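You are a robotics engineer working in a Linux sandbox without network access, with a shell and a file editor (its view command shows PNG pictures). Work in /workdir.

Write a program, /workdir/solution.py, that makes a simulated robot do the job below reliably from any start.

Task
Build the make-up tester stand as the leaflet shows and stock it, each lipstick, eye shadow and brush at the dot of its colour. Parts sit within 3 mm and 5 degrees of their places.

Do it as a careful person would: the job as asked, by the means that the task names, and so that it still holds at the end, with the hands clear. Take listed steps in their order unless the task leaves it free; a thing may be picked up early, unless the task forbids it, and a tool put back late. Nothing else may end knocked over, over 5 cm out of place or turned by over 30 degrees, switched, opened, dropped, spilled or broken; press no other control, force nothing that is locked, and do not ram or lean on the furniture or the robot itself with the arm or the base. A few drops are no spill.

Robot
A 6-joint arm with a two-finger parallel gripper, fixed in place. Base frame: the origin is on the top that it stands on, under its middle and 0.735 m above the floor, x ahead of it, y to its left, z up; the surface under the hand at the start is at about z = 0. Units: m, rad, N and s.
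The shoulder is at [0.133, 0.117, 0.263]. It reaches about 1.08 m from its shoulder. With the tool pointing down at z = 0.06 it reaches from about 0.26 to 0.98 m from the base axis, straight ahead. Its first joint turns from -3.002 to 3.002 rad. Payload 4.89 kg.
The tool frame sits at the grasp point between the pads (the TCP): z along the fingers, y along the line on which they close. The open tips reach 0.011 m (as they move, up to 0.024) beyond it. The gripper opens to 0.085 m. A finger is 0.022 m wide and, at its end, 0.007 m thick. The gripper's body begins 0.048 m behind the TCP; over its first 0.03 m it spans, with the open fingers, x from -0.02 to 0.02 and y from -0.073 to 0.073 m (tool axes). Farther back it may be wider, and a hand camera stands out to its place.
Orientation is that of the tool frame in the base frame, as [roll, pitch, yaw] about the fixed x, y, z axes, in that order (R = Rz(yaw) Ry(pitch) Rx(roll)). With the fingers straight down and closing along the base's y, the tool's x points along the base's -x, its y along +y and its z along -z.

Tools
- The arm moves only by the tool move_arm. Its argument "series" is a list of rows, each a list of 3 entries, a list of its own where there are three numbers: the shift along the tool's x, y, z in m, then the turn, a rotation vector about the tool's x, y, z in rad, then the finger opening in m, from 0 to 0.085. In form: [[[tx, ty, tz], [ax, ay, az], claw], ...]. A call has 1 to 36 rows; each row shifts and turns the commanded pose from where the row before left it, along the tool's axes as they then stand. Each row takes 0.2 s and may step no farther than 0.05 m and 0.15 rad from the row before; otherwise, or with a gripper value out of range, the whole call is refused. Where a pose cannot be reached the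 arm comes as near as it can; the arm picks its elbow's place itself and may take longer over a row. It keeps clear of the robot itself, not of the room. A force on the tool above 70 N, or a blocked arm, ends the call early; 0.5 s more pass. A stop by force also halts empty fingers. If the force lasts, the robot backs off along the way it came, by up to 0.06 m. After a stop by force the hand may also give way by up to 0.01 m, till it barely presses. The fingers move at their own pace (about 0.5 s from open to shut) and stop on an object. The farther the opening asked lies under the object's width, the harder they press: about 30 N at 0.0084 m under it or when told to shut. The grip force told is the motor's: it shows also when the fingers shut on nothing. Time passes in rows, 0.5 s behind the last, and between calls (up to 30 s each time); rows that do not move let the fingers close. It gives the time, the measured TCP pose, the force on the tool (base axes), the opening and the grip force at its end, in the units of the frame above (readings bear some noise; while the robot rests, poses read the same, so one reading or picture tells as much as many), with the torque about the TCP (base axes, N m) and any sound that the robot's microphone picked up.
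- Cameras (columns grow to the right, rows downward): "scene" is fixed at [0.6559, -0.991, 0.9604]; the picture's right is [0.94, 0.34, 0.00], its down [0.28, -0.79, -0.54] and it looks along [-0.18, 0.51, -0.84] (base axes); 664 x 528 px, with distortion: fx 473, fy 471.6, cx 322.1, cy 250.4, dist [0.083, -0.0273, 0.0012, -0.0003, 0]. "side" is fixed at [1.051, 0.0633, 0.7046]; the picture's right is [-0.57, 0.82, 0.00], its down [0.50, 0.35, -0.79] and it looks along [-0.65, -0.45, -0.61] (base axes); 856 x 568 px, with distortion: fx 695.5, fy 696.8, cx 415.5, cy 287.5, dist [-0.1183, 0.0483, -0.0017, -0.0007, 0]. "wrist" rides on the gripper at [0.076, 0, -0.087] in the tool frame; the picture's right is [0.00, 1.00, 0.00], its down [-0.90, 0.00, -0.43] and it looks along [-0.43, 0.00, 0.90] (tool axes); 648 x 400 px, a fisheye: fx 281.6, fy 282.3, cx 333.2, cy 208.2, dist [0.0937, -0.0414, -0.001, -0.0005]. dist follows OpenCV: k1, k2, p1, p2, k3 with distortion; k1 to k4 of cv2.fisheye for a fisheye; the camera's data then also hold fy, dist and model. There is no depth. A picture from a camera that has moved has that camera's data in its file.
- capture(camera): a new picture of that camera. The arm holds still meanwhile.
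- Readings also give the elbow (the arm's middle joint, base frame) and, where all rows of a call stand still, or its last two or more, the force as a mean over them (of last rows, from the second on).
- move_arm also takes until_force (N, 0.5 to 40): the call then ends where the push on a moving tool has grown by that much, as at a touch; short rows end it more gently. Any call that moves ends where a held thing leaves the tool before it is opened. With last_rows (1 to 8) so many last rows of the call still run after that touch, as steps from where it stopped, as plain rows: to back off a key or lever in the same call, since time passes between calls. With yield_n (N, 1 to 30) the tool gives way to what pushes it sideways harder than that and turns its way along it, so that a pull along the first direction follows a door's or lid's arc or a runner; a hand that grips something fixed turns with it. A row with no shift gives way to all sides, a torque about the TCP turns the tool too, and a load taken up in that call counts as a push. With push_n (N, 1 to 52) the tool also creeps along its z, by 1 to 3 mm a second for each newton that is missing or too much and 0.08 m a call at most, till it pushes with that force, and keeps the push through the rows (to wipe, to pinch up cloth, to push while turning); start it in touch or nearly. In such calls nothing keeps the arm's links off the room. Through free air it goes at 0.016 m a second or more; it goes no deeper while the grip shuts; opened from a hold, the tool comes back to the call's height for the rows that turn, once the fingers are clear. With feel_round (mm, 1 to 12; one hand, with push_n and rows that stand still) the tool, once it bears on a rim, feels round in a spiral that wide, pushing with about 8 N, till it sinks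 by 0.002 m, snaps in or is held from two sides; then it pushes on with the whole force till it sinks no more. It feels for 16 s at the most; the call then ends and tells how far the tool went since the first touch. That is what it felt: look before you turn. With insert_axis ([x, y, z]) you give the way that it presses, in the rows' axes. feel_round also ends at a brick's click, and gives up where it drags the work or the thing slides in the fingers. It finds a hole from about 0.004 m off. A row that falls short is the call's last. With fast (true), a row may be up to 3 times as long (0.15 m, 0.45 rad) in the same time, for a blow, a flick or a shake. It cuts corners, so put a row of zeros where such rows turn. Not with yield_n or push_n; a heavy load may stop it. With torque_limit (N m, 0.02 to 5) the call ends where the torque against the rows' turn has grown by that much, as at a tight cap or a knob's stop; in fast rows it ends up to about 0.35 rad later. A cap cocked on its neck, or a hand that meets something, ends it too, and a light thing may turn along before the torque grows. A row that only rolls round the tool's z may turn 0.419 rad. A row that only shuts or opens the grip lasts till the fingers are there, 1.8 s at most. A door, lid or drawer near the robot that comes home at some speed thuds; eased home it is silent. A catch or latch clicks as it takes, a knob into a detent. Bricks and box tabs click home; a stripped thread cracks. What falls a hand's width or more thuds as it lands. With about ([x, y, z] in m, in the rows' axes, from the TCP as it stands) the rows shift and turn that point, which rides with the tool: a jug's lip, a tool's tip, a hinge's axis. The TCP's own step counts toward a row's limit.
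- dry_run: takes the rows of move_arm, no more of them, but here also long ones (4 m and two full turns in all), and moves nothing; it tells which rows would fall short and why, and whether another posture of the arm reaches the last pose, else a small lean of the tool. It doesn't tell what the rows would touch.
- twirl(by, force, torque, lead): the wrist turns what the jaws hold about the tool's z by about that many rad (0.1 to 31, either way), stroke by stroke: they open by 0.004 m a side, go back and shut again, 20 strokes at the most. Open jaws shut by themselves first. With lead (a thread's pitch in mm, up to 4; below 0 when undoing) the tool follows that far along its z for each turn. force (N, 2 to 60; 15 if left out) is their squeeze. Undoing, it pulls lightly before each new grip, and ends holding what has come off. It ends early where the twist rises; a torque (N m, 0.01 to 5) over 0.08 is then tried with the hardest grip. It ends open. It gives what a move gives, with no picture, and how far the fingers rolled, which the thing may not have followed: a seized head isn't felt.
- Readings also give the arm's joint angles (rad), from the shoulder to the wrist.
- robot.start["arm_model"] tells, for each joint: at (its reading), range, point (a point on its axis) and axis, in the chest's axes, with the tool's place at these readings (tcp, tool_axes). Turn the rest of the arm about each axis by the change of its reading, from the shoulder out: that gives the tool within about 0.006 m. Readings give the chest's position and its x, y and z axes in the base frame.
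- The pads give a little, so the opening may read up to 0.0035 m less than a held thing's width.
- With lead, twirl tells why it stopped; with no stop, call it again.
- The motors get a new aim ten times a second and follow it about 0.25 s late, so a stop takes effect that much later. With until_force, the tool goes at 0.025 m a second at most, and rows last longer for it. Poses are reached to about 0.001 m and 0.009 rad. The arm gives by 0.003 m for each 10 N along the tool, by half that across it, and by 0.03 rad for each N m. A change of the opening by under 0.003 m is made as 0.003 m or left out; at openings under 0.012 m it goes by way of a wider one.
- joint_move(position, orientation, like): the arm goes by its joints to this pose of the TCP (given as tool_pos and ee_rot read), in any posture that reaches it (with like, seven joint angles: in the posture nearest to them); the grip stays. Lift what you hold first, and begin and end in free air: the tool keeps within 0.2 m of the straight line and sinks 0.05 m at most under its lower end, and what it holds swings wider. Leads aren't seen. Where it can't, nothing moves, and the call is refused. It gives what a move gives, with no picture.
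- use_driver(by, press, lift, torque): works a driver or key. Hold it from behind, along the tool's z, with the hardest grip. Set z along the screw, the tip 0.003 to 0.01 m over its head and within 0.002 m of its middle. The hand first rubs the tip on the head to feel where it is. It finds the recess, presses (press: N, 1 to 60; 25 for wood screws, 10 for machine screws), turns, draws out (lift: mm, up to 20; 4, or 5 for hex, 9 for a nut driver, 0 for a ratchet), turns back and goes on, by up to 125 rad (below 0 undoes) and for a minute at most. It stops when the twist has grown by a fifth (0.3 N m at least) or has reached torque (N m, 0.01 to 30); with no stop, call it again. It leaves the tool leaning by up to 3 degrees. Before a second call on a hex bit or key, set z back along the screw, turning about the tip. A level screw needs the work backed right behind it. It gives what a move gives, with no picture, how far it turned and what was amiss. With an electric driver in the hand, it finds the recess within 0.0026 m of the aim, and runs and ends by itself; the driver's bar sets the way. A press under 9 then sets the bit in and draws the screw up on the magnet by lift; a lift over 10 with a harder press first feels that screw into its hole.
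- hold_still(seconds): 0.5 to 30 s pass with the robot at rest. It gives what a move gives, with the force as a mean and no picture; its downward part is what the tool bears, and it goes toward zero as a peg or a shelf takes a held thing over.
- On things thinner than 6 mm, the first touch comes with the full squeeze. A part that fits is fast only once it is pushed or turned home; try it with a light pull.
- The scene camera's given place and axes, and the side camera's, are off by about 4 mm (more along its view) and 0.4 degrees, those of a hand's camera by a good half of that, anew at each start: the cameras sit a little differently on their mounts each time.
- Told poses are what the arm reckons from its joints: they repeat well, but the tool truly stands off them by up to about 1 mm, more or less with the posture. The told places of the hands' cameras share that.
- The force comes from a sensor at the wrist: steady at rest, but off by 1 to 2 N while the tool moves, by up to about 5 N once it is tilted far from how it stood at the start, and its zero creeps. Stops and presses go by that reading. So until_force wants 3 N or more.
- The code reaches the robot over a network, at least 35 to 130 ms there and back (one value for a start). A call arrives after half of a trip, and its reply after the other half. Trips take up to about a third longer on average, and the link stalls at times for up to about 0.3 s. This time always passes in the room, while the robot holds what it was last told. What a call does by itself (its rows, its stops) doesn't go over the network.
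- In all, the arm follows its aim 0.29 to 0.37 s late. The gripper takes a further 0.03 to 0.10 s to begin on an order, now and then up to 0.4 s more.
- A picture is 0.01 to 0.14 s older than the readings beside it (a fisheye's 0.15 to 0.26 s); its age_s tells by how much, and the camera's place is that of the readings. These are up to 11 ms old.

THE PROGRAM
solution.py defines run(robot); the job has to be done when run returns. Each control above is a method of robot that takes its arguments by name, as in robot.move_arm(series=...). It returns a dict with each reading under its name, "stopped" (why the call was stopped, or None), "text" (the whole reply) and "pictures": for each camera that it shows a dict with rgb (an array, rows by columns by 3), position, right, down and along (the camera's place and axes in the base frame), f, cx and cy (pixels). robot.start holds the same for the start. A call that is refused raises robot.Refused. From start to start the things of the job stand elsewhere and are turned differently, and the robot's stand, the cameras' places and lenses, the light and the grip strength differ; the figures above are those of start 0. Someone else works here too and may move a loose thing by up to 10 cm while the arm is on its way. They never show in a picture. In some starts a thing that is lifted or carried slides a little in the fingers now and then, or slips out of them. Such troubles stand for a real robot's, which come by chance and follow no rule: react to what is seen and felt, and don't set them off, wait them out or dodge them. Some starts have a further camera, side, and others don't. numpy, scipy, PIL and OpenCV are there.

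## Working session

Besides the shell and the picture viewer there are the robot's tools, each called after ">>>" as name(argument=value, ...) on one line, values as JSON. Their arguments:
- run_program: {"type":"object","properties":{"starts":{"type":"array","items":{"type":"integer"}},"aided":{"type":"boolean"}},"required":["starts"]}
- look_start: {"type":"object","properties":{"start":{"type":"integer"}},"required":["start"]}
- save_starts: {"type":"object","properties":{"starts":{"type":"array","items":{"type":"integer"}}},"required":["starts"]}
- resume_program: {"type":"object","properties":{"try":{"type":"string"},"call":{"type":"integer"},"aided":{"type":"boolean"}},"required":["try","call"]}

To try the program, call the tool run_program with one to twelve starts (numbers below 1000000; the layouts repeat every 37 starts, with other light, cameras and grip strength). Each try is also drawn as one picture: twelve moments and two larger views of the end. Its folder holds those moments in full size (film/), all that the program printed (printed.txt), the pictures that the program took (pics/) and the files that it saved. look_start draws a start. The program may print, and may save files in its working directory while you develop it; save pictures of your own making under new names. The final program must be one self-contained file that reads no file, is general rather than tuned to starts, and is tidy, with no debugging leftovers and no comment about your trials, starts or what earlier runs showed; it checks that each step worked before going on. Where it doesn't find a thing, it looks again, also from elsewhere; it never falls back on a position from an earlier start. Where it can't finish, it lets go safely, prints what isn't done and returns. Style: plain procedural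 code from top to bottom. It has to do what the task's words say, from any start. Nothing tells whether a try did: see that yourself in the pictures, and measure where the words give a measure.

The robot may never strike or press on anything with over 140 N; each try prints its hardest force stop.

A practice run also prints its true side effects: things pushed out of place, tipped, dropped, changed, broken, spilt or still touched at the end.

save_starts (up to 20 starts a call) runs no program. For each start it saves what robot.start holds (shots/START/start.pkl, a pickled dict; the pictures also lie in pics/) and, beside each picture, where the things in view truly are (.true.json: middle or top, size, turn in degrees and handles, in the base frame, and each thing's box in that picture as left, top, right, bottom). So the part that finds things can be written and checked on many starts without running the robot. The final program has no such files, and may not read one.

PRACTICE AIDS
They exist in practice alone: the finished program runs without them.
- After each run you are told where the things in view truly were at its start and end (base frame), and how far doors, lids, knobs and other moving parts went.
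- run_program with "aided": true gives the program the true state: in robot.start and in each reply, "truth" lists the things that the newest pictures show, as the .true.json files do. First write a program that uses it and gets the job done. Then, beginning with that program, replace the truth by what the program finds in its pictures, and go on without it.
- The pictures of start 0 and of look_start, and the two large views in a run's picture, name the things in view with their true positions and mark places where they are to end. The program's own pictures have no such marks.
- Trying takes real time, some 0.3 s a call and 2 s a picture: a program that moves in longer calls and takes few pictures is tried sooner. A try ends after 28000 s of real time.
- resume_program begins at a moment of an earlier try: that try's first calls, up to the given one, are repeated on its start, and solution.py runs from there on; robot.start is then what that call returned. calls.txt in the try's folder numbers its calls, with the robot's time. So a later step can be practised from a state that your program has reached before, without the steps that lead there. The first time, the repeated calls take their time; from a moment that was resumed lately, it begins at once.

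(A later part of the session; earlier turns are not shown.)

```bash
cd /workdir; cat src/d_camera.py src/e_arm.py
```

```text
# ------------------------------------------------------------------ pictures

def evened(colours):
    """Colours on a scale on which the grain is about the same in the dark and in the light."""
    return 16 * np.sqrt(colours + 8)


def slopes_of(image):
    """For each pixel, the products of the colours' slopes along its row and its column."""
    across, down = (cv2.Sobel(evened(image), -1, i, 1 - i, scale=1 / 8) for i in (1, 0))
    return np.stack([(across ** 2).sum(2), (across * down).sum(2), (down ** 2).sum(2)], 2)


def squares(ways):
    """The factors that turn the products of slopes into the squared slope along a direction."""
    return np.stack([ways[..., 0] ** 2, 2 * ways[..., 0] * ways[..., 1], ways[..., 1] ** 2], -1)


def make_view(picture, mount=np.eye(4), hand=NOTHING, load=NOTHING):
    """A picture with its camera, and the blocks of the hand and its load that stand before it.

    The mount is the hand camera's measured offset from its told place.
    """
    told = pose_of(picture["position"], np.array([picture["right"], picture["down"], picture["along"]]).T)
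    image = cv2.GaussianBlur(np.asarray(picture["rgb"], np.float32), (0, 0), 0.6)
    view = SimpleNamespace(image=image, tones=tones(image), slopes=slopes_of(image), maps={},
                           told=told, pose=told @ mount, hand=hand, load=load,
                           focal=np.array([picture["f"], picture.get("fy", picture["f"])]),
                           middle=np.array([picture["cx"], picture["cy"]]),
                           dist=np.array(picture.get("dist", np.zeros(5)), float),
                           fisheye=picture.get("model") == "fisheye", clear=np.zeros(image.shape[:2], np.float32))
    view.clear[2:-2, 2:-2] = 1
    for b in np.vstack([hand, load]):
        pixels = project(view, block_points([b], 0.01))
        pixels = pixels[pixels[:, 0] > -999]
        if len(pixels) > 2:
            cv2.fillConvexPoly(view.clear, cv2.convexHull(np.int32(pixels)), 0)
    return view


def project(view, points):
    """Pixels of points; those outside the lens's field come out far off the picture."""
    x, y, z = np.moveaxis((points - view.pose[:3, 3]) @ view.pose[:3, :3], -1, 0)
    k, radius = view.dist, np.maximum(np.hypot(x, y), 1e-12)
    angle = np.arctan2(radius, z)
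    if view.fisheye:
        a = angle ** 2
        scale = angle * (1 + a * (k[0] + a * (k[1] + a * (k[2] + a * k[3])))) / radius
        flat = np.stack([x * scale, y * scale], -1)
    else:
        x, y = x / np.maximum(z, 1e-6), y / np.maximum(z, 1e-6)
        a = np.minimum(x * x + y * y, 4)
        scale = 1 + a * (k[0] + a * (k[1] + a * k[4]))
        flat = np.stack([x * scale + 2 * k[2] * x * y + k[3] * (a + 2 * x * x),
                         y * scale + 2 * k[3] * x * y + k[2] * (a + 2 * y * y)], -1)
    return np.where(angle[..., None] < (1.04 if view.fisheye else 0.8), flat * view.focal + view.middle, -1000.0)


def sample(image, pixels):
    flat = pixels.reshape(-1, 2).astype(np.float32)
    padded = np.vstack([flat, np.zeros((1024 - len(flat) % 1024, 2), np.float32)]).reshape(-1, 1024, 2)
    values = cv2.remap(image, padded, None, cv2.INTER_LINEAR, borderMode=cv2.BORDER_REPLICATE)
    return values.reshape((-1,) + image.shape[2:])[:len(flat)].reshape(pixels.shape[:-1] + image.shape[2:])


def in_picture(view, pixels, border=3):
    high, wide = view.image.shape[:2]
    return ((pixels > border) & (pixels < (wide - 1 - border, high - 1 - border))).all(-1)


def in_sight(view, points, screens):
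    """Which points the view shows, with the hand, its load and some blocks in the way."""
    screens = np.vstack([screens, view.hand, view.load])
    return in_picture(view, project(view, points)) & ~hidden_by(screens, points, view.pose[:3, 3], 0.0008)


# ------------------------------------------------------------------ fitting a shape to the edges in pictures

def outline(shape, eye):
    """The shape's edge points and their directions that face an eye given in its own frame."""
    places, ways = shape.edges[:, :3], shape.edges[:, 3:6]
    sight = unit(eye - places)
    facing = np.maximum((sight * shape.edges[:, 6:9]).sum(1), (sight * shape.edges[:, 9:]).sum(1)) > 0.06
    places, ways = [places[facing]], [ways[facing]]
    distance, bearing = np.hypot(eye[0], eye[1]), np.arctan2(eye[1], eye[0])
    for stretch in shape.profile:
        for (z0, r0), (z1, r1) in zip(stretch, stretch[1:]):
            count = max(1, int(np.hypot(z1 - z0, r1 - r0) / 1.5))
            share = (np.arange(count) + 0.5) / count
            z, r = (z0 + share * (z1 - z0)) * MM, (r0 + share * (r1 - r0)) * MM
            graze = (r + (r1 - r0) / (z1 - z0) * (eye[2] - z)) / max(distance, 1e-6)
            z, r, graze = (v[np.abs(graze) < 0.98] for v in (z, r, graze))
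            for side in (-1, 1):
                a = bearing + side * np.arccos(graze)
                places.append(np.stack([r * np.cos(a), r * np.sin(a), z], 1))
                normal = np.stack([np.cos(a), np.sin(a), 0 * a - (r1 - r0) / (z1 - z0)], 1)
                ways.append(unit(np.cross(normal, eye - places[-1])))
    for height, radius, half in shape.balls:
        stretch = np.array([radius, radius, half])
        towards = (eye - Z * height) / stretch
        first = unit(np.cross(towards, (0.01, 0.001, 1)))
        axes, near = np.array([first, np.cross(unit(towards), first), Z]), 1 / (towards @ towards)
        ring = circle(28) @ axes * np.sqrt(max(0, 1 - near)) + towards * near
        places.append(ring[ring[:, 2] > -0.3] * stretch + Z * height)
        ways.append(unit(np.cross(towards, ring[ring[:, 2] > -0.3]) * stretch))
    places, ways = np.vstack(places), np.vstack(ways)
    free = ~hidden_by(shape.opaque, places + unit(eye - places) * 0.002, eye, -0.0012)
    return places[free], ways[free]


def edge_points(view, shape, pose, screens, most=10 ** 4):
    """For each edge point in sight: its place, its pixel, and the edge's direction and normal in the picture."""
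    places, ways = outline(shape, carried(inverse(pose), view.pose[:3, 3]))
    places, ways = (values[::len(places) // most + 1] for values in (places, ways))
    seen = in_sight(view, carried(pose, places), screens)
    places, ways = places[seen], ways[seen]
    pixels = project(view, carried(pose, places))
    along = unit(project(view, carried(pose, places + ways * 1e-4)) - pixels)
    return places, pixels, along, along[:, ::-1] * (1, -1)


def contrast_along(profiles):
    contrast = length(profiles[:, 3:] - profiles[:, :-3])
    return (contrast[:, 1:] + contrast[:, :-1]) / 2


def match_edges(view, shape, pose, screens, reach):
    """The picture's edge that lies next to each edge point of the shape, with a weight."""
    places, pixels, along, normals = edge_points(view, shape, pose, screens)
    steps = np.arange(-2 * reach - 3, 2 * reach + 4) / 2
    across = pixels[:, None] + steps[:, None] * normals[:, None]
    colours = sum(sample(view.image, across + s * along[:, None]) for s in (-0.8, 0, 0.8)) / 3
    contrast, steps, rows = contrast_along(evened(colours)), steps[3:-3], np.arange(len(places))
    peaks = contrast[:, 1:-1] * (contrast[:, 1:-1] >= contrast[:, :-2]) * (contrast[:, 1:-1] > contrast[:, 2:])
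    best = (np.minimum(peaks, 40 + 0.2 * peaks) * np.exp(-0.5 * (steps / (0.7 * reach)) ** 2)).argmax(1)
    weights = np.clip((peaks[rows, best] - 4) / 16, 0, 1)
    # On the evened scale an edge seems shifted towards its dark side, so its place is taken on a steeper scale.
    contrast = contrast_along((colours + 8) ** 1.5)
    best = (contrast[:, 1:-1] * (np.abs(steps - steps[best, None]) < 0.6)).argmax(1)
    left, middle, right = (contrast[rows, best + i] for i in range(3))
    offset = steps[best] + np.clip(0.25 * (right - left) / np.maximum(2 * middle - left - right, 1e-6), -0.4, 0.4)
    return SimpleNamespace(view=view, places=places, normals=normals, weights=weights,
                           pixels=pixels + normals * offset[:, None])


def edge_errors(match, pose):
    return ((project(match.view, carried(pose, match.places)) - match.pixels) * match.normals).sum(1)


def nudged(pose, change, axes, pivot):
    """A pose after a shift and a turn, both in the given axes, the turn about a point of the part."""
    spin, centre = turn(axes @ change[3:]), carried(pose, pivot)
    return pose_of(centre + spin @ (pose[:3, 3] - centre) + axes @ change[:3], spin @ pose[:3, :3])


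def best_nearby(views, shape, guess, screens, pivot, lever, span=0.008):
    """Among the poses near a guess, shifted over the table and turned on it, the one whose edges show best."""
    ticks = np.linspace(-span, span, 15)
    turns = np.unique(np.clip(ticks[::2], -0.15 * lever, 0.15 * lever))
    changes = np.stack(np.meshgrid(ticks, ticks, turns), -1).reshape(-1, 3)
    votes, count = np.zeros(len(changes)), 20
    for view in views:
        places, pixels, along, normals = edge_points(view, shape, guess, screens, 120)
        points = carried(guess, places)
        ways = X, Y, np.cross(Z, points - carried(guess, pivot)) / max(lever, 1e-6)
        slopes = np.array([(project(view, points + way * 1e-4) - pixels) / 1e-4 for way in ways])
        shown = sample(view.slopes, pixels + np.tensordot(changes, slopes, 1))
        energy = np.einsum("cpk,pk->cp", shown, np.float32(squares(normals) - 0.5 * squares(along)))
        contrast = 1.5 * np.sqrt(np.maximum(energy, 0))
        votes, count = votes + np.minimum(contrast, 25 + 0.15 * contrast).sum(1), count + len(places)
    dx, dy, turned = changes[(votes * (1 - 0.02 * length(changes) / span)).argmax()]
    return votes.max() / count, nudged(guess, np.array([dx, dy, 0, 0, 0, turned / max(lever, 1e-6)]), np.eye(3), pivot)


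def fit_shape(views, shape, guess, freedom, reaches, screens=NOTHING, axes=np.eye(3), pivot=np.zeros(3)):
    """The pose near a guess at which a shape's edges lie on those of the pictures.

    The freedom says how far the pose may be off in each of its six ways; the reaches, how many pixels away an edge
    is looked for in each round. The result holds the pose, the count of the edge points that found their edge,
    their share of those in sight, and their share of all (the support).
    """
    freedom, change = np.array(freedom, float), np.zeros(6)
    for reach in reaches:
        matches = [match_edges(v, shape, nudged(guess, change * freedom, axes, pivot), screens, reach) for v in views]
        weights = np.concatenate([[]] + [m.weights for m in matches])
        if len(weights) < 8:
            return SimpleNamespace(pose=guess, count=0.0, share=0.0, support=0.0)

        def errors(c):
            pose = nudged(guess, c * freedom, axes, pivot)
            return np.concatenate([edge_errors(m, pose) for m in matches])

        slopes = np.stack([(errors(change + 1e-3 * e) - errors(change)) / 1e-3 for e in np.eye(6)], 1)
        for _ in range(4):
            error = errors(change)
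            trust = weights / (1 + (error / (0.22 * reach)) ** 2) ** 2
            stiffness = slopes.T @ (slopes * trust[:, None]) + np.eye(6)
            change = change - np.linalg.solve(stiffness, slopes.T @ (trust * error) + change)
    found = (np.abs(errors(change)) < 0.8) * np.minimum(1, 2 * weights)
    pose = nudged(guess, change * freedom, axes, pivot)
    whole = sum(len(outline(shape, carried(inverse(pose), view.pose[:3, 3]))[0]) for view in views)
    return SimpleNamespace(pose=pose, count=found.sum(), share=found.mean(), support=found.sum() / whole)


# ------------------------------------------------------------------ the arm

SHOULDER = np.array([0.06, 0.0, 0.263])
UPPER_ARM, FOREARM, SIDE_STEP, WRIST_STEP, HAND_LENGTH = 0.425, 0.392, 0.134, 0.1, 0.242
JOINT_LOW = np.array([-2.95, -1.63, 0.18, -1.13, 0.25, -3.03])
JOINT_HIGH = np.array([2.95, 1.93, 2.8, 4.74, 2.9, 3.03])
JOINT_SPARE = np.array([0.1, 0.1, 0.04, 0.1, 0.1, 0.17])
OPEN, SQUEEZE = 0.085, 0.009
DOWN = np.diag([-1.0, 1, -1])


def joints_at(pose):
    """The six joint angles that put the tool at a pose with the elbow up, or None if it is out of reach."""
    wrist = pose[:3, 3] - HAND_LENGTH * pose[:3, 2] - SHOULDER
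    span = np.hypot(wrist[0], wrist[1])
    if span < SIDE_STEP + 0.04:
        return None
    swing = np.arctan2(wrist[1], wrist[0]) - np.arcsin(SIDE_STEP / span)
    local = turn(-Z * swing)
    (ax, _, az), (wx, _, wz), (ahead, _, up) = local @ pose[:3, 0], local @ pose[:3, 2], local @ wrist
    pitch, lean = np.arctan2(-wx, -wz), np.arcsin(np.clip(local[1] @ pose[:3, 2], -1, 1))
    ahead, up = ahead - WRIST_STEP * np.cos(pitch), up + WRIST_STEP * np.sin(pitch)
    bend = (ahead ** 2 + up ** 2 - UPPER_ARM ** 2 - FOREARM ** 2) / (2 * UPPER_ARM * FOREARM)
    if abs(bend) > 1:
        return None
    elbow = np.arccos(bend)
    lift = np.arctan2(ahead, up) - np.arctan2(FOREARM * np.sin(elbow), UPPER_ARM + FOREARM * bend)
    zero = np.array([-np.cos(pitch), 0, np.sin(pitch)])
    roll = np.arctan2(local @ pose[:3, 0] @ np.cross(local @ pose[:3, 2], zero), ax * zero[0] + az * zero[2])
    joints = np.array([swing, lift, elbow, lift + elbow - pitch, np.pi / 2 - lean, roll])
    return joints if (joints > JOINT_LOW).all() and (joints < JOINT_HIGH).all() else None


def within_easy_reach(pose):
    joints = joints_at(pose)
    return joints is not None and (np.minimum(joints - JOINT_LOW - 0.08, JOINT_HIGH - joints) > JOINT_SPARE).all()


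def arm_at(joints):
    """The poses of upper arm, forearm, wrist and tool at these joint angles."""
    swing, lift, elbow, flex, lean, roll = joints
    upper = pose_of(SHOULDER, turn(Z * swing) @ turn(Y * lift))
    fore = upper @ pose_of(Z * UPPER_ARM, turn(Y * elbow))
    wrist = fore @ pose_of(Z * FOREARM + Y * SIDE_STEP, turn(-Y * flex))
    axes = turn(X * (np.pi / 2 - lean)) @ DOWN @ turn(Z * roll)
    return upper, fore, wrist, wrist @ pose_of(X * WRIST_STEP + HAND_LENGTH * axes[:, 2], axes)


def hand_pose(reading):
    return pose_of(reading["tool_pos"], Rotation.from_euler("xyz", reading["ee_rot"]).as_matrix())


def between(a, b, share):
    spin = turn(share * turn_of(b[:3, :3] @ a[:3, :3].T))
    return pose_of(a[:3, 3] + share * (b[:3, 3] - a[:3, 3]), spin @ a[:3, :3])


def apart(a, b):
    """Distance and angle between two poses."""
    return length(a[:3, 3] - b[:3, 3]), length(turn_of(a[:3, :3].T @ b[:3, :3]))


def line(a, b, step):
    """The poses after a on the straight way to b."""
    distance, angle = apart(a, b)
    count = max(1, int(np.ceil(distance / step)), int(np.ceil(angle / 0.13)))
    return [between(a, b, (i + 1) / count) for i in range(count)]


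def note_reading(job, reading):
    job.reading, job.hand = reading, hand_pose(reading)


def move(job, poses=(), gap=None, step=0.04, rest=2, **options):
    """Lead the tool from where it is in straight lines through some poses; returns why it stopped early, or None."""
    job.gap = job.gap if gap is None else float(np.clip(gap, 0, OPEN))
    stations = [job.hand]
    for pose in poses:
        stations += line(stations[-1], pose, step) if max(apart(stations[-1], pose)) > 2e-4 else []
    stations += stations[-1:] * rest
    steps = [inverse(a) @ b for a, b in zip(stations, stations[1:])]
    rows = [[np.round(s[:3, 3], 7).tolist(), np.round(turn_of(s[:3, :3]), 7).tolist(), job.gap] for s in steps]
    for first in range(0, len(rows), 36):
        note_reading(job, job.robot.move_arm(series=rows[first:first + 36], **options))
        if job.reading["stopped"]:
            break
    return job.reading["stopped"]


def holds(job):
    """Whether something keeps the fingers apart."""
    return job.reading["finger_gap"] > job.gap + 0.0015 and "left the tool" not in (job.reading["stopped"] or "")


def load_blocks(job):
    return NOTHING if job.load is None else placed(job.hold, job.load.shape.blocks)


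def snapshot(job):
    """A picture of the hand camera. Its place is reckoned from the tool's, so that both have the same error."""
    picture = job.robot.capture(camera="wrist")["pictures"]["wrist"]
    hand, load = placed(job.hand, hand_blocks(job.reading["finger_gap"])[:-3]), placed(job.hand, load_blocks(job))
    return make_view({**picture, "position": carried(job.hand, job.camera[:3, 3])}, job.mount, hand, load)
```

```bash
cd /workdir; cat src/f_find.py src/g_plan.py
```

```text
# ------------------------------------------------------------------ finding things by their colours

def tones(colours):
    """Redness, blueness and brightness on a logarithmic scale."""
    red, green, blue = np.moveaxis(np.log(np.asarray(colours, np.float32) + 25), -1, 0)
    return np.stack([red - green, blue - (red + green) / 2, (red + green + blue) / 3], -1)


def colour_match(seen, colour):
    """How well tones agree with a colour, from 0 to 1. Glare and shade make it paler or darker, seldom another hue."""
    wanted = tones(colour)
    strength = length(wanted[:2])
    way = wanted[:2] / max(strength, 1e-6)
    off = seen - wanted
    paler, other, darker = off[..., :2] @ way, off[..., :2] @ (way[1], -way[0]), off[..., 2]
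    grain = 0.05 + 5 / np.exp(wanted[2])
    return np.exp(-0.5 * ((paler / (grain + 0.3 * strength)) ** 2 + (other / (grain + 0.1 * strength)) ** 2
                          + (darker / (0.7 - 0.12 * (wanted[2] - 1.5))) ** 2)).astype(np.float32)


def colour_map(view, look):
    """How well each pixel has a colour, less how well its wide surroundings have it too."""
    key, size = (look.colour, look.width), (int(5 * look.width * view.focal[0] / max(view.pose[2, 3], 0.15)) | 1,) * 2
    if key not in view.maps and look.colour is DARK_LINE:
        light = view.tones[..., 2]
        view.maps[key] = np.clip((cv2.blur(light, size) - cv2.erode(light, np.ones((3, 3)))) / 0.3, 0, 1)
    elif key not in view.maps:
        match = colour_match(view.tones, look.colour)
        view.maps[key] = match - cv2.blur(match, size) if look.width < 0.1 else 0.5 * match
    return view.maps[key]


def colour_score(views, looks, poses):
    """The mean colour match of a thing's spots at each of many poses."""
    total, count = 0, 0
    for look in looks:
        points = np.einsum("nij,pj->npi", poses[:, :3, :3], look.points) + poses[:, None, :3, 3]
        for view in views:
            pixels = project(view, points)
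            seen = sample(view.clear, pixels)
            total, count = total + (sample(colour_map(view, look), pixels) * seen).sum(1), count + seen.sum(1)
    return total / (count + 0.15 * sum(len(look.points) for look in looks))


def laid_out(places, rest, anchor):
    """Poses of a resting thing from rows of x, y, z and yaw; x and y are those of its anchor point."""
    poses = np.tile(np.eye(4), (len(places), 1, 1))
    poses[:, :3, :3] = Rotation.from_rotvec(places[:, 3:] * Z).as_matrix()
    poses[:, :3, 3] = places[:, :3]
    return poses @ shifted(rest, -carried(rest, anchor) * (1, 1, 0))


def spread_best(scores, places, spacing, count):
    """The indices of the best scores, no two of them at nearly the same place."""
    chosen, scores = [], scores.copy()
    while len(chosen) < count and scores.max() > 0:
        chosen.append(scores.argmax())
        scores[length(places - places[chosen[-1]]) < spacing] = 0
    return np.array(chosen, int)


def candidates(views, thing, rest, middle, radius, screens, decks=NOTHING, count=4):
    """The likeliest poses of a thing at rest near a place, on the table or on a deck, with their colour scores."""
    found, step = [], max(0.003, thing.looks[0].width / (5 if thing.period else 8))
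    span = np.arange(-radius, radius, step)
    grid = np.stack(np.meshgrid(span + middle[0], span + middle[1], [0.002], [0.0]), -1).reshape(-1, 4)
    for deck in decks:
        grid[length(nearest_in(deck, grid[:, :3]) - grid[:, :3]) < 1e-6, 2] = deck[2] + deck[14]
    lever = np.ptp(thing.points @ rest[:3, :3].T, axis=0)[:2].max() / 2
    period = thing.period if rest[2, 2] > 0.5 else 2 * np.pi
    yaws = np.arange(0, period, max(0.05, step / lever)) if period else np.zeros(1)
    for look in thing.looks[:4] if thing.seat is None else thing.looks[:1]:
        anchor = look.points[0]
        points = grid[:, :3] + Z * carried(rest, anchor)[2]
        pixels = [project(view, points) for view in views]
        seen = [sample(view.clear, p) for view, p in zip(views, pixels)]
        shown = [sample(colour_map(view, look), p) if period else colour_match(sample(view.tones, p), look.colour)
                 for view, p in zip(views, pixels)]
        scores = (np.array(shown) * seen).sum(0) / (sum(seen) + 0.3)
        good = np.flatnonzero(scores > 0.08)
        good = good[sum(in_sight(view, points[good], screens) * 1 for view in views) >= len(views) / 2]
        if not len(good):
            continue
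        if period:
            good = good[spread_best(scores[good], grid[good], 2 * step, 12 if thing.seat is None else 90)]
        places = (grid[good, None] + yaws[:, None] * (0, 0, 0, 1)).reshape(-1, 4)
        poses = laid_out(places, rest, anchor)
        for place in places[spread_best(colour_score(views, thing.looks, poses), poses[:, :3, 3], 0.015, count)]:
            steps = np.stack(np.meshgrid(*[[0, -1, 1]] * 2, [0], [0, -1, 1] if period else [0]), -1).reshape(-1, 4)
            for size in (2, 2, 1, 1, 1, 0.5, 0.5, 0.25):
                tried = place + steps * size * step / (1, 1, 1, lever)
                scores = colour_score(views, thing.looks, laid_out(tried, rest, anchor))
                place = tried[scores.argmax()]
            found.append((scores.max(), laid_out(place[None], rest, anchor)[0]))
    if not found:
        return []
    scores, poses = map(np.array, zip(*found))
    return [(scores[i], poses[i]) for i in spread_best(scores, poses[:, :3, 3], 0.012, count)]


def painted(thing):
    return [look for look in thing.looks if look.colour is not DARK_LINE]


def tones_shown(views, thing, pose, screens):
    """For each of a thing's colours, the tones of those of its spots that are in sight at a pose."""
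    shown = []
    for look in painted(thing):
        points, found = carried(pose, look.points), [np.empty((0, 3))]
        for view in views:
            seen = in_sight(view, points, screens)
            for own in placed(pose, thing.shape.opaque):
                seen &= (length(nearest_in(own, points) - points) < 1e-4) | ~hidden_by(own, points, view.pose[:3, 3])
            found.append(sample(view.tones, project(view, points[seen])))
        shown.append(np.vstack(found))
    return shown


def guises(thing, pose):
    """A thing as it may look at a pose. On a fallen part the lamps may shine so that its colours are paler."""
    if is_upright(pose) or not thing.lost:
        return [thing]
    looks = [spots(tuple(255 - 255 * (1 - np.array(look.colour) / 255) ** 1.8), look.width / MM, look.points / MM)
             for look in painted(thing)]
    return [thing, SimpleNamespace(**{**vars(thing), "looks": looks})]


def colour_proof(views, thing, pose, screens):
    """How well the worst of a thing's colours shows at a pose."""
    shown = tones_shown(views, thing, pose, screens)
    return max(min([(colour_match(seen, look.colour).sum() + 0.5) / (len(seen) + 0.5)
                    for seen, look in zip(shown, painted(guise))], default=0.3) for guise in guises(thing, pose))


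def plate_candidates(views, thing, middle, radius, count=20):
    """The likeliest poses of an upright plate with no colour of its own: where all views agree on its upper edge."""
    (long, _, high), step = np.ptp(thing.points, axis=0), 0.0012
    span = np.arange(-radius, radius, step)
    grid = np.stack(np.meshgrid(span + middle[0], span + middle[1], [high + 0.003]), -1)[:, :, 0]
    slopes = []
    for view in views:
        pixels = project(view, grid)
        slopes.append((slopes_of(cv2.GaussianBlur(sample(view.image, pixels), (0, 0), 0.8)),
                       cv2.erode(sample(view.clear, pixels), np.ones((7, 7)))))
    best, yaws, half = np.zeros(grid.shape[:2]), np.zeros(grid.shape[:2]), int(long / step / 2)
    for yaw in np.arange(0, np.pi, 0.025):
        c, s = np.cos(yaw), np.sin(yaw)
        factors = np.float32(squares(np.array([-s, c])) - 4 * squares(np.array([c, s])))
        edges = [cv2.dilate(np.sqrt(np.clip(m @ factors / 16, 0, 1)), np.ones((3, 3))) * seen + 0.7 * (1 - seen)
                 for m, seen in slopes]
        agreed = np.prod(edges, 0) * (sum(seen for _, seen in slopes) > 1.5)
        ruler, end = np.zeros((2 * half + 1,) * 2, np.float32), np.int32(np.round([c * half, s * half]))
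        cv2.line(ruler, half - end, half + end, 1)
        score = cv2.filter2D(agreed, -1, ruler / ruler.sum(), borderType=cv2.BORDER_CONSTANT)
        yaws[score > best], best = yaw, np.maximum(best, score)
    best, yaws, grid = best.ravel(), yaws.ravel(), grid.reshape(-1, 3)
    return [(best[i], upright(*grid[i, :2], 0.003, yaws[i])) for i in spread_best(best, grid, 0.01, count)]


# ------------------------------------------------------------------ keeping clear

ACROSS, AHEAD = pose_of(axes=turn(-X * np.pi / 2)), pose_of(axes=turn(Y * np.pi / 2))
TABLE = block(4000, 4000, (-100, 0))
ROBOT_STAND = np.array([block((-125, 155), (-215, 135), (50, 104)), rod(220, (0, 60)),
                        block((-110, -40), (-200, -130), (100, 1200), 35)])
ROBOT_COLUMN = placed(upright(*SHOULDER[:2], 0), [rod(155, (100, 335))])
ARM_LINKS = [np.vstack([placed(ACROSS, [rod(126, (40, 220))]), block(104, (86, 190), (0, 425), 52)]),
             np.vstack([placed(ACROSS, [rod(126, (-60, 205))]), rod(96, (0, 392))]),
             np.vstack([placed(ACROSS, [rod(92, (-190, 0))]), placed(AHEAD, [rod(92, (-60, 100))])])]


def arm_blocks(postures):
    """For each row of joint angles: the shoulder's housing, upper arm, elbow, forearm and the wrist's two housings."""
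    frames = np.array([arm_at(joints) for joints in postures])
    return np.concatenate([placed(frames[:, i], links) for i, links in enumerate(ARM_LINKS)], 1)


def standing(job, but=()):
    """The things whose places are known, without the one in the hand."""
    return [t for t in job.things if t.pose is not None and t is not job.load and not any(t is b for b in but)]


def blocks_of(things):
    return np.vstack([NOTHING] + [placed(thing.pose, thing.shape.blocks) for thing in things])


def obstacles(job, but=()):
    return np.vstack([TABLE, ROBOT_STAND, blocks_of(standing(job, but))] + [part.holder for part in job.parts])


def room(poses, gap, world, load=NOTHING):
    """The clearance of arm, hand and load (blocks in the tool's frame) at each pose; -1 where it is out of reach."""
    joints = [joints_at(pose) for pose in poses]
    reached = [i for i, angles in enumerate(joints) if angles is not None]
    result = np.full(len(poses), -1.0)
    if reached:
        hands = placed([poses[i] for i in reached], np.vstack([hand_blocks(gap), load]))
        arms = arm_blocks([joints[i] for i in reached])
        ends = np.concatenate([hands, arms[:, 5:]], 1)
        result[reached] = np.min([clearance(hands, world), clearance(arms, world, 0.04) - 0.01,
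                                  clearance(ends, arms[:, :2], 0.04) - 0.01, clearance(ends, ROBOT_COLUMN)], 0)
    return result


# ------------------------------------------------------------------ ways through the room

def raised(pose, rise):
    """A pose this much higher, moved towards or away from the robot as far as the arm needs."""
    out = unit((pose[:3, 3] - SHOULDER) * (1, 1, 0))
    choices = (shifted(pose, Z * rise + out * d) for d in (0, -0.015, 0.015, -0.03, 0.03, -0.06, 0.06, -0.1))
    return next((choice for choice in choices if within_easy_reach(choice)), None) if rise else pose


def lowest(job, pose):
    """The height of the lowest point of the fingers and their load."""
    return bottom_of(placed(pose, np.vstack([hand_blocks(job.gap)[:2], load_blocks(job)])))


def swept(a, b):
    """The poses from a to b with all joints turning evenly."""
    first, last = joints_at(a), joints_at(b)
    count = int(max(np.abs((last - first) * (1, 1, 1, 0.5, 0.5, 0.5)).max() / 0.06, apart(a, b)[0] / 0.035)) + 1
    return [arm_at(first + (last - first) * i / count)[3] for i in range(count + 1)]


def is_clear(way, gap, world, load, margin):
    """Whether the straight lines through some poses keep a margin; where it is tight they are tried in small steps."""
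    free = room(way, gap, world, load)
    if free.min() <= margin:
        return False
    steps = []
    for a, b, least in zip(way, way[1:], np.minimum(free[:-1], free[1:])):
        stride = np.dot(apart(a, b), (1, 0.15))
        count = int(stride / max(0.004, 2 * (least - margin))) + 1
        steps += [between(a, b, i / count) for i in range(1, count)]
    return not steps or room(steps, gap, world, load).min() > margin


def ways_up(job, pose, height, world, load):
    """The clear ways from a pose to where the fingers and their load are this high, the most direct ones first."""
    out, back = unit((pose[:3, 3] - SHOULDER) * (1, 1, 0)), -pose[:3, 2]
    free, side = room([pose], job.gap, world, load)[0], np.cross(Z, out)
    asides = [0 * Z, 0.03 * back, 0.03 * out, 0.06 * back, 0.06 * out] + [d * side for d in (0.04, -0.04, 0.15, -0.15)]
    margins = sorted({min(margin, free - 0.001) for margin in (0.006, 0.002)}, reverse=True)
    for least, aside, spread in product(margins, asides, (0, 0.08)):
        corner = shifted(pose, aside)
        top = raised(shifted(corner, out * spread), max(1e-4, height - lowest(job, corner)))
        if top is not None and room([top], job.gap, world, load)[0] > 0.005:
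            way = [pose] + line(pose, corner, 0.02) + line(corner, top, 0.02)
            if free == -1 or is_clear(way, job.gap, world, load, least):
                yield [corner, top]


def route(job, start, goal):
    """A clear way between two poses: straight if they are close, else up, across and down. None if there is none."""
    world, load = obstacles(job), load_blocks(job)
    ends = room([start, goal], job.gap, world, load)
    if ends[1] < 0:
        return None
    if ends[0] > 0 and length(start[:2, 3] - goal[:2, 3]) < 0.09 and apart(start, goal)[1] < 0.6:
        if is_clear(swept(start, goal), job.gap, world, load, np.clip(0.7 * ends.min(), 0.003, 0.015)):
            return swept(start, goal)[1:]
    slid = np.vstack([load, placed(pose_of(Z * 0.022), load)])
    heights = (0.16 if job.load is None else 0.095) + np.array([0, 0.03, 0.06, 0.1, 0.15, 0.21])
    demands = (1, 0.012, slid), (1, 0.006, slid), (3, 0.006, load), (4, 0.001, load)
    for (count, margin, carried_blocks), height in product(demands, heights):
        ups, downs = (list(islice(ways_up(job, end, height, world, load), count)) for end in (start, goal))
        for up, down in product(ups, downs):
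            across = swept(up[1], down[1])
            if is_clear(across, job.gap, world, carried_blocks, margin):
                return up + across + [down[0], goal]
    return None


def travel(job, goal):
    """Take the hand to a pose by a clear way; says whether it got there."""
    for _ in range(2):
        way = route(job, job.hand, goal) if job.load is None or holds(job) else None
        if way is None or move(job, way, rest=5):
            return False
        distance, angle = apart(job.hand, goal)
        if distance < 0.004 and angle < 0.03:
            return True
    return False


def effort(a, b):
    """A measure of the joints' work between two poses."""
    first, last = joints_at(a), joints_at(b)
    return 0 if first is None else np.abs((last - first) * (1, 1, 1, 0.5, 0.5, 0.5)).max()


def keeps_to_table(job, pose):
    """Whether the hand stays out of the unknown room behind the leaflet."""
    return carried(inverse(job.table) @ pose, [0 * Z, job.camera[:3, 3], -HAND_LENGTH * Z])[:, 1].max() < 0.22


def view_from_above(job, point, distance, others=(), heading=None, side=Z):
    """A new picture of a point from about this distance and side, from elsewhere than the other views; or None."""
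    sight, poses, costs = turn(-Y * 0.2)[:, 2], [], []
    for lean in np.vstack([0 * Z, circle(6) * 0.3, circle(6) * 0.6, circle(10) * 0.9]):
        for yaw in np.arange(12) * np.pi / 6:
            axes = turn(lean) @ turn(Z * yaw) @ DOWN
            eye = point - distance * axes @ sight
            pose = pose_of(eye - axes @ job.camera[:3, 3], axes)
            spread = min([angle_between(eye - point, view.pose[:3, 3] - point) for view in others], default=1)
            is_free = lowest(job, pose) > 0.3 * distance and keeps_to_table(job, pose)
            if spread > 0.33 and is_free and within_easy_reach(pose):
                poses.append(pose)
                costs.append(effort(job.hand, pose) + 3 * angle_between(eye - point, side) + length(lean)
                             + (0 if heading is None else 2 * abs(wrapped(yaw_of(pose) - heading))))
    free = room(poses, job.gap, obstacles(job), load_blocks(job))
    for i in [i for i in np.argsort(costs) if free[i] > 0.016][:5]:
        if travel(job, poses[i]):
            return snapshot(job)
        if job.reading["stopped"]:
            break
    return None


def views_of(job, point, distance, count=2):
    views = []
    for _ in range(count):
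        view = view_from_above(job, np.asarray(point, float), distance, views)
        views += [view] * (view is not None)
    return views
```

```bash
cd /workdir; cat src/h_look.py src/i_grip.py
```

```text
# ------------------------------------------------------------------ knowing where things are

def middle_of(thing, pose=None):
    return carried(thing.pose if pose is None else pose, thing.points.mean(0))


def screens_for(job, thing):
    """What may hide a thing's edges."""
    return obstacles(job, [thing] + thing.members)[1:]


def along_row(job, pose):
    """A post's pose turned along the row of holders that it shares with the brushes; None if it is not in that row."""
    ways = np.array([(part.pose - pose)[:3, 3] * (1, 1, 0) for part in loose_parts(job, pose[:3, 3], 0.23)
                     if part.kind == "brush" and is_upright(part.pose)])
    if len(ways) < 2 or not is_upright(pose):
        return None
    way = unit(ways[length(ways).argmax()])
    if length(np.cross(ways, way)).max() > 0.004:
        return None
    return upright(*pose[:3, 3], yaw_of(pose) + wrapped(np.arctan2(way[1], way[0]) - yaw_of(pose), np.pi))


def measure(job, views, thing, guess):
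    """Fit a thing at rest to the pictures, near a rough guess."""
    screens, pivot = screens_for(job, thing), thing.points.mean(0)
    lever = np.ptp(carried(guess, thing.points), axis=0)[:2].max() / 2 * (thing.period > 0 or not is_upright(guess))
    if thing.kind == "post" and along_row(job, guess) is not None:
        guess, lever = along_row(job, guess), 0
    yaws = np.arange(-5, 5) * np.pi / 10 if thing.kind == "post" and 0 < lever < 0.02 else [0]
    starts = [nudged(guess, np.r_[np.zeros(5), yaw], np.eye(3), pivot) for yaw in yaws]
    guess = max((best_nearby(views, thing.shape, start, screens, pivot, lever) for start in starts),
                key=lambda option: option[0])[1]
    lean = 0.04 if thing.lost else 0.015 if thing.kind in HOLDERS or not is_upright(guess) else 0.003
    rise, lean = (0.005, 0.012) if thing.seat is None else (0.003, lean) if len(views) > 1 else (2e-5, 2e-4)
    freedom = [0.008, 0.008, rise, lean, lean, 0.08 if lever else 1e-4]
    return fit_shape(views, thing.shape, guess, freedom, (4, 3, 2, 2), screens, pivot=pivot)


def overlaps(job, thing, pose):
    others = blocks_of([] if thing.members else standing(job, [thing]))
    return clearance(placed([pose], thing.shape.blocks), others)[0] < -0.005


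def settle(job, thing, pose):
    """Note where a thing is. The base takes along what is built on it; a tall part off the base has a holder."""
    if thing.period == np.pi and thing.last is not None and pose[:3, 0] @ thing.last[:3, 0] < -0.7:
        pose = pose @ upright(0, 0, 0, np.pi) if pose[:3, 2] @ thing.last[:3, 2] > 0.7 else pose
    if thing is job.base:
        pose = upright(*pose[:2, 3], 0, yaw_of(pose))
        for part in [part for part in job.parts if part.done]:
            part.pose = pose @ inverse(thing.last) @ part.pose
    if thing.kind in HOLDERS and is_upright(pose) and not (thing.done or thing.lost):
        thing.holder = placed(pose, HOLDERS[thing.kind])
    thing.pose = thing.last = pose


def guesses(job, views, thing, middle, radius, fallen):
    """The poses near a place at which the pictures may show a thing, with their scores."""
    if not thing.looks:
        return plate_candidates(views, thing, middle, radius) if len(views) > 1 and not fallen else []
    screens = screens_for(job, thing)
    if thing.lost:
        rests, decks = thing.rests * (not fallen), blocks_of([job.base])
    else:
        rests, decks = thing.rests[1:] if fallen else thing.rests[:1], NOTHING
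    return [guess for rest in rests for guise in guises(thing, rest)
            for guess in candidates(views, guise, rest, middle, radius, screens, decks)]


def twins(a, b):
    """Whether two things differ in their colours at most."""
    return a is b or a.kind == b.kind != "brush"


def sort_by_colour(things):
    """Deal out the places of the lipsticks, and those of the eye shadows, so that the colours agree best in all."""
    for kind in ("lipstick", "shadow"):
        group = [thing for thing in things if thing.kind == kind]
        found = [(thing.pose, thing.shades) for thing in group if thing.pose is not None]
        if found:
            costs = [[np.nansum(((shades - tones([look.colour for look in painted(thing)])) * (1, 1, 0.4)) ** 2)
                      for thing in group] for _, shades in found]
            note("costs", kind, np.array(costs))
            for thing in group:
                thing.pose = None
            for i, j in zip(*linear_sum_assignment(costs)):
                group[j].pose, group[j].shades = found[i]
                group[j].last = group[j].pose


def is_sunken(thing, pose):
    return thing.seat is not None and bottom_of(placed(pose, thing.shape.blocks)) < -0.0035


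def is_convincing(thing, fit, proof):
    """Whether edges and colours show a thing well enough. That a part lies fallen takes more, unless it was lost."""
    if thing.seat is None:
        return fit.support > 0.25 and fit.share > 0.34 and proof > 0.4 * (0.7 - fit.share)
    share = 0.44 if is_upright(fit.pose) else 0.5 if thing.lost else 0.62
    colours = 0.08 if thing.lost and fit.share > 0.75 and not is_upright(fit.pose) else 0.25
    return fit.support > 0.25 and fit.share > share and proof > colours and not is_sunken(thing, fit.pose)


def find_things(job, views, things, middle, radius):
    """Look for some things near a place, first upright and then fallen; those that are found get their poses."""
    missing = [thing for thing in things if thing.pose is None]
    for fallen in (False, True) if views else ():
        sightings = []
        for thing in [thing for thing in missing if thing.pose is None]:
            screens = screens_for(job, thing)
            for score, guess in guesses(job, views, thing, middle, radius, fallen):
                if score > 0.12 and not overlaps(job, thing, guess):
                    fit = measure(job, views, thing, guess)
                    proof = colour_proof(views, thing, fit.pose, screens)
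                    note("sight", thing.name, middle_of(thing, fit.pose), fit.pose[2, 2], score, proof, fit.share, fit.support)
                    if is_convincing(thing, fit, proof):
                        sightings.append((fit.support * fit.share * proof, thing, fit.pose))
        for _, seen, pose in sorted(sightings, key=lambda sighting: -sighting[0]):
            thing = next((t for t in [seen] + missing if t.pose is None and twins(t, seen)), None)
            if thing is not None and not overlaps(job, thing, pose):
                settle(job, thing, pose)
                shown = tones_shown(views, thing, pose, screens_for(job, thing))
                thing.shades = np.array([np.median(t, 0) if len(t) else np.full(3, np.nan) for t in shown])
    sort_by_colour(missing)


def find_again(job, views, thing, radius):
    """Look for a thing near where it was; if it is not found, it keeps its former pose."""
    former, thing.pose = thing.pose, None
    find_things(job, views, [thing], middle_of(thing, former), radius)
    thing.pose = former if thing.pose is None else thing.pose


def confirm(job, views, thing):
    """Measure a thing where it should be; says whether the pictures show it there."""
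    fit = measure(job, views, thing, thing.pose)
    proof = colour_proof(views, thing, fit.pose, screens_for(job, thing))
    note("confirm", thing.name, (fit.pose - thing.pose)[:3, 3] * 1000, proof, fit.share, fit.support)
    if fit.share + 0.25 * proof < 0.45 or fit.support < 0.08 or proof < 0.05 or is_sunken(thing, fit.pose):
        return False
    settle(job, thing, fit.pose)
    return True


def find_right_side(job, bar):
    """Look at a bar from its sides, and turn its pose about its length until its holes are where they show."""
    views, centre, ground = [], bar.shape.blocks[0, :3], bottom_of(blocks_of([bar]))
    for normal in [way for way in np.vstack([bar.pose[:3, 1:3].T, -bar.pose[:3, 1:3].T]) if way[2] > -0.5]:
        view = view_from_above(job, middle_of(bar), 0.24, side=normal + 0.8 * Z)
        views += [view] * (view is not None)
    poses = [nudged(bar.pose, np.r_[0, 0, 0, bar.pose[:3, 0] * i * np.pi / 2], np.eye(3), centre) for i in range(4)]
    fits = [measure(job, views, bar, shifted(pose, Z * (ground - bottom_of(placed(pose, bar.shape.blocks)))))
            for pose in poses]
    note("side", *[np.r_[f.pose[2, :3], f.count, f.share] for f in fits])
    settle(job, bar, max(fits, key=lambda fit: fit.count * fit.share).pose)


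def loose_parts(job, place, radius):
    return [part for part in standing(job, [job.base, job.leaflet])
            if not part.done and length((middle_of(part) - place)[:2]) < radius]


def look_over(job, place):
    """Look afresh at all the parts that stand round a place, and for those that are missing."""
    views = views_of(job, place, 0.34, 3)
    doubted = [part for part in loose_parts(job, place, 0.22) if not confirm(job, views, part)]
    for part in doubted:
        part.pose = None
    find_things(job, views, job.parts, place, 0.24)
    for part in doubted:
        part.pose = part.last if part.pose is None else part.pose


def check_neighbours(job, views, part):
    """Look for those loose parts near a part that no longer show where they were."""
    for other in [other for other in loose_parts(job, middle_of(part), 0.2) if other is not part]:
        if colour_proof(views, other, other.pose, screens_for(job, other)) < 0.15:
            if measure(job, views, other, other.pose).share < 0.45:
                find_again(job, views, other, 0.13)
                note("neighbour", other.name, other.pose[:3, 3])


def fixed_views(job):
    """A picture from each fixed camera that this start has."""
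    names = [name for name in job.robot.start["pictures"] if name != "wrist"]
    return [make_view(job.robot.capture(camera=name)["pictures"][name]) for name in names]


def hints(job, parts):
    """Where the fixed cameras may show some parts: rows of a part, a place and a weight."""
    joints, rows = np.delete(job.reading["joint angles"], 2), []
    arm = np.vstack([arm_blocks([joints])[0], placed(job.hand, hand_blocks(job.gap))])
    for view, part in product(fixed_views(job), [part for part in parts if part.looks]):
        screens = np.vstack([arm, screens_for(job, part)])
        for rest in part.rests[:2]:
            for score, pose in candidates([view], part, rest, (0.4, 0), 0.95, screens, count=2):
                place = middle_of(part, pose)
                weight = score * np.exp(-(length(place - job.base.pose[:3, 3]) / 0.7) ** 4)
                rows += [(part, place * (1, 1, 0), weight)] * bool(weight > 0.15 and not overlaps(job, part, pose))
    return rows


def find_from_afar(job, thing):
    """Find a large thing with the fixed cameras; failing that, again with the hand elsewhere and with its camera."""
    for swing in (None, 0, 0.5, -0.9, -0.5):
        high = None if swing is None else raised(job.hand, max(0, 0.4 - job.hand[2, 3]))
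        if high is not None and not move(job, [high]) and swing:
            travel(job, pose_of(SHOULDER, turn(Z * swing)) @ shifted(high, -SHOULDER))
        for view in fixed_views(job) + ([] if swing is None else [snapshot(job)]):
            find_things(job, [view], [thing], (0.4, 0), 0.95)
            if thing.pose is not None:
                return
    raise RuntimeError(f"the {thing.name} was not found")


def calibrate(job):
    """Measure how the hand camera sits on its mount, from views of the base with the hand turned both ways."""
    base, matches, heading = job.base, [], None
    stations = [(0, -0.05, 0.30), (0, 0.05, 0.21), (np.pi, 0.05, 0.21), (np.pi, -0.05, 0.30)]
    for _ in range(12):
        spin, along, distance = stations[len(matches)]
        if not matches:
            swing = np.arctan2(base.pose[1, 3], base.pose[0, 3])
            heading = swing + np.pi / 2
        view = view_from_above(job, carried(base.pose, X * along), distance, heading=heading + spin)
        last, base.pose = base.pose, None
        find_things(job, [view] * (view is not None), [base], last[:3, 3], 0.2)
        if base.pose is None:
            find_from_afar(job, base)
            matches = []
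        elif matches and apart(last, base.pose)[0] > 0.02:
            matches = []
        else:
            seen = measure(job, [view], base, base.pose).pose
            matches.append(match_edges(view, base.shape, seen, NOTHING, 2))
        if len(matches) == len(stations):
            break
    else:
        raise RuntimeError("the hand camera could not be measured")

    def errors(x):
        for match in matches:
            match.view.pose = match.view.told @ pose_of(x[:3], turn(x[3:6]))
        pose = upright(x[6], x[7], 0, x[8])
        misses = [edge_errors(match, pose) * np.sqrt(match.weights) for match in matches]
        return np.concatenate(misses + [x[:3] / 0.006, x[3:6] / 0.012])

    rough = least_squares(errors, np.r_[np.zeros(6), base.pose[:2, 3], yaw_of(base.pose)], x_scale=0.001).x
    x = least_squares(errors, rough, loss="cauchy", f_scale=0.4, x_scale=0.001).x
    job.mount = pose_of(x[:3], turn(x[3:6]))
    settle(job, base, upright(x[6], x[7], 0, x[8]))
    note("mount", x[:3] * 1000, np.degrees(x[3:6]), np.median(np.abs(errors(x))), np.percentile(np.abs(errors(x)), 90))


def is_in_working_area(job, place):
    x, y, _ = carried(inverse(job.table), place)
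    return abs(x) < 0.6 and -0.45 < y < 0.14 and length(place[:2]) > 0.2


def likeliest_place(rows, visited):
    """The middle of the weightiest cluster of hints that have not been visited, or None."""
    rows = [row for row in rows if row[0].pose is None and all(length(row[1] - place) > 0.13 for place in visited)]
    if not rows:
        return None
    places, weights = np.array([row[1] for row in rows]), np.array([row[2] for row in rows]) ** 3
    near = length(places[:, None] - places) < 0.2
    cluster = near[(near @ weights).argmax()]
    return weights[cluster] @ places[cluster] / weights[cluster].sum()


def survey(job, parts):
    """Find some parts with the hand camera: where the fixed cameras hint at them, and then all over the table."""
    grid = carried(job.table, [(x, y, 0) for x in np.linspace(-0.45, 0.45, 5) for y in (-0.28, -0.05)])
    for patience in (4, 14):
        missing, visited, middle = [part for part in parts if part.pose is None], [], job.base.pose[:3, 3]
        rows = hints(job, missing) if missing else []
        rows += [(part, middle_of(part, part.last) * (1, 1, 0), 2) for part in missing if part.last is not None]
        rows += [(part, place, 0.01 / (0.2 + length(place - middle))) for part in missing for place in grid]
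        rows = [row for row in rows if is_in_working_area(job, row[1])]
        while len(visited) < patience and likeliest_place(rows, visited) is not None:
            visited.append(likeliest_place(rows, visited))
            note("visit", visited[-1])
            look_over(job, visited[-1])
        for part in parts:
            part.lost |= part.pose is None
    sort_by_colour(parts)


# ------------------------------------------------------------------ choosing a grip

def rolls(wide, high):
    return [(X * i * np.pi / 2, high if i % 2 else wide) for i in range(4)]


# For each kind, in millimetres and best first: the pairs of faces (their turn, and the width between them),
# the places of the pads along x and along z, and how far the thing is drawn out of and led into a seat.
# The header is taken off its middle, so that the hand camera sees its end.
GRIPS = {"leaflet": ([(0 * Z, 3), (Z * np.pi, 3)], (0, 40, -40), (290,), 10, 10),
         "riser": (rolls(30, 28), (0, 25, -25, 50, -50), (17, 20, 25), 15, 6),
         "lipstick": ([(0 * Z, 18)], (0,), (28, 32, 24), 18, 14.5),
         "shadow": ([(0 * Z, 36)], (0,), (17,), 12, 6),
         "post": ([(0 * Z, 14), (Z * np.pi / 2, 18)], (0,), (105, 120, 85, 65), 28, 18),
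         "mirror": ([(0 * Z, 4)], (0, 25, -25, 50, -50), (72, 86), 30, 117),
         "header": (rolls(23, 31), (-20, -40, -58, -75, 20, 40, 58, 75), (14, 20, 25), 18, 12),
         "brush": ([(0 * Z, 10.3)], (0,), (66, 76, 55, 86, 44), 28, 18)}


def grips(thing):
    """The ways to hold a thing, best first: their cost, the tool's pose in the thing's frame, and the width."""
    faces, alongs, heights, _, _ = GRIPS[thing.kind]
    own, found = thing.shape.blocks, []
    tilts = np.arange(-90, 91, 7.5 if thing.kind in ("brush", "mirror") else 15)
    sways = (0, 0.035, -0.035) if thing.kind == "mirror" else (0,)
    for (face, (spin, width)), x, (rank, z), depth, tilt, sway in product(enumerate(faces), alongs, enumerate(heights),
                                                                          (9, 4, -1), tilts, sways):
        axes = turn(X * sway) @ turn(Y * np.radians(tilt)) @ DOWN
        tool = pose_of((x * MM, own[0, 1], z * MM) + axes[:, 2] * (depth * MM - tip_reach(width * MM)), axes)
        cost = 0.3 * face + abs(x - alongs[0]) / 60 + 0.15 * rank + (9 - depth) / 10
        cost += (tilt / 45) ** 2 + 0.1 * (tilt != 0) + 0.6 * (sway != 0)
        found.append((cost, pose_of(own[0, :3], turn(spin)) @ shifted(tool, -own[0, :3]), width * MM))
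    hands = {w * MM: np.vstack([hand_blocks((w + 7) * MM)[:2], hand_blocks((w + 2) * MM)[2:]]) for _, w in faces}
    free = clearance(np.array([placed(tool, hands[width]) for _, tool, width in found]), own)
    return sorted([grip for grip, gap in zip(found, free) if gap > 0.002], key=lambda grip: grip[0])


def likenesses(thing):
    """The turns about its z axis that leave a thing the same."""
    return [upright(0, 0, 0, yaw) for yaw in np.arange(0, 6.28, thing.period or np.pi / 12)]


def backed(pose, distance):
    return shifted(pose, -distance * pose[:3, 2])


def stand_off(thing, pose, tool):
    """How far the hand must back off from a grip for its finger tips to be clear of the thing."""
    local = carried(inverse(tool) @ pose, thing.points)
    return 0.025 + 0.014 - local[np.abs(local[:, 0]) < 0.02, 2].min()


def is_sensible(hand):
    """Whether the fingers point down or level, with neither of them under the other."""
    return hand[2, 2] < 0.05 and abs(hand[2, 1]) < 0.6


def best_access(job, thing, pose, tool, width, rise):
    """Of the hand poses that hold a thing at a pose with this grip, the best one: cost, likeness and opening."""
    options = [(like, pose @ like @ tool) for like in likenesses(thing)]
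    options = [(like, hand) for like, hand in options if is_sensible(hand) and within_easy_reach(hand)]
    if not options:
        return None
    bottom = bottom_of(placed(pose, thing.shape.blocks))
    floor = placed(upright(*pose[:2, 3], bottom), [block(400, 400, (-20, 0))])
    ground = np.vstack([obstacles(job, [thing])] + [floor] * int(bottom < 0.01))
    free = room([hand for _, hand in options], width + 0.006, ground)
    options = [option for option, gap in zip(options, free) if gap > 0.0012]
    if not options:
        return None
    away = stand_off(thing, np.eye(4), tool)
    ways = [[hand] + [backed(hand, away * s) for s in (0.25, 0.6, 1)] + [shifted(hand, Z * rise * s) for s in (0.5, 1)]
            for _, hand in options]
    others = [t for t in standing(job, [thing, job.base]) if not (t.done and t.kind == "riser")]
    world, choices = np.vstack([ROBOT_STAND, blocks_of(others)]), []
    for side, extra in ((0.007, 0), (0.003, 0.25)):
        free = room([p for way in ways for p in way], width + 2 * side, world).reshape(len(ways), -1).min(1)
        for (like, hand), way, gap in zip(options, ways, free):
            if gap > 0.0008:
                cost = extra + 2 * max(0, 1 - gap / 0.009) ** 2 + strain(hand) + 0.04 * effort(job.hand, hand)
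                choices.append((cost, like, width + 2 * side, way))
    for cost, like, opening, way in sorted(choices, key=lambda choice: choice[0]):
        if room(way, opening, ground).min() > 0.0008:
            return cost, like, opening
    return None


def strain(pose):
    """A cost that grows as the joints near their limits."""
    joints = joints_at(pose)
    return (np.maximum(0, 1 - np.minimum(joints - JOINT_LOW, JOINT_HIGH - joints) / 0.4) ** 2).sum() * 0.5


def plan_carry(job, thing, target, depth):
    """The best grip with which a thing can be both taken and set down at a target pose, or None."""
    best, likes = None, likenesses(thing)
    for cost, tool, width in grips(thing):
        if best is not None and cost > best.cost - 0.15:
            break
        if not all(any(is_sensible(pose @ like @ tool) for like in likes) for pose in (thing.pose, target)):
            continue
        pick = best_access(job, thing, thing.pose, tool, width, GRIPS[thing.kind][3] * MM)
        put = pick and best_access(job, thing, target, tool, width, depth + 0.012)
        if put:
            cost += pick[0] + put[0] + sum(apart(tool, failed)[1] < 0.1 for failed in thing.failed_grips)
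            if best is None or cost < best.cost:
                best = SimpleNamespace(cost=cost, grip=tool, tool=pick[1] @ tool, width=width, opening=pick[2],
                                       target=target, spin=put[1] @ inverse(pick[1]), release=put[2], direct=False)
    return best
```

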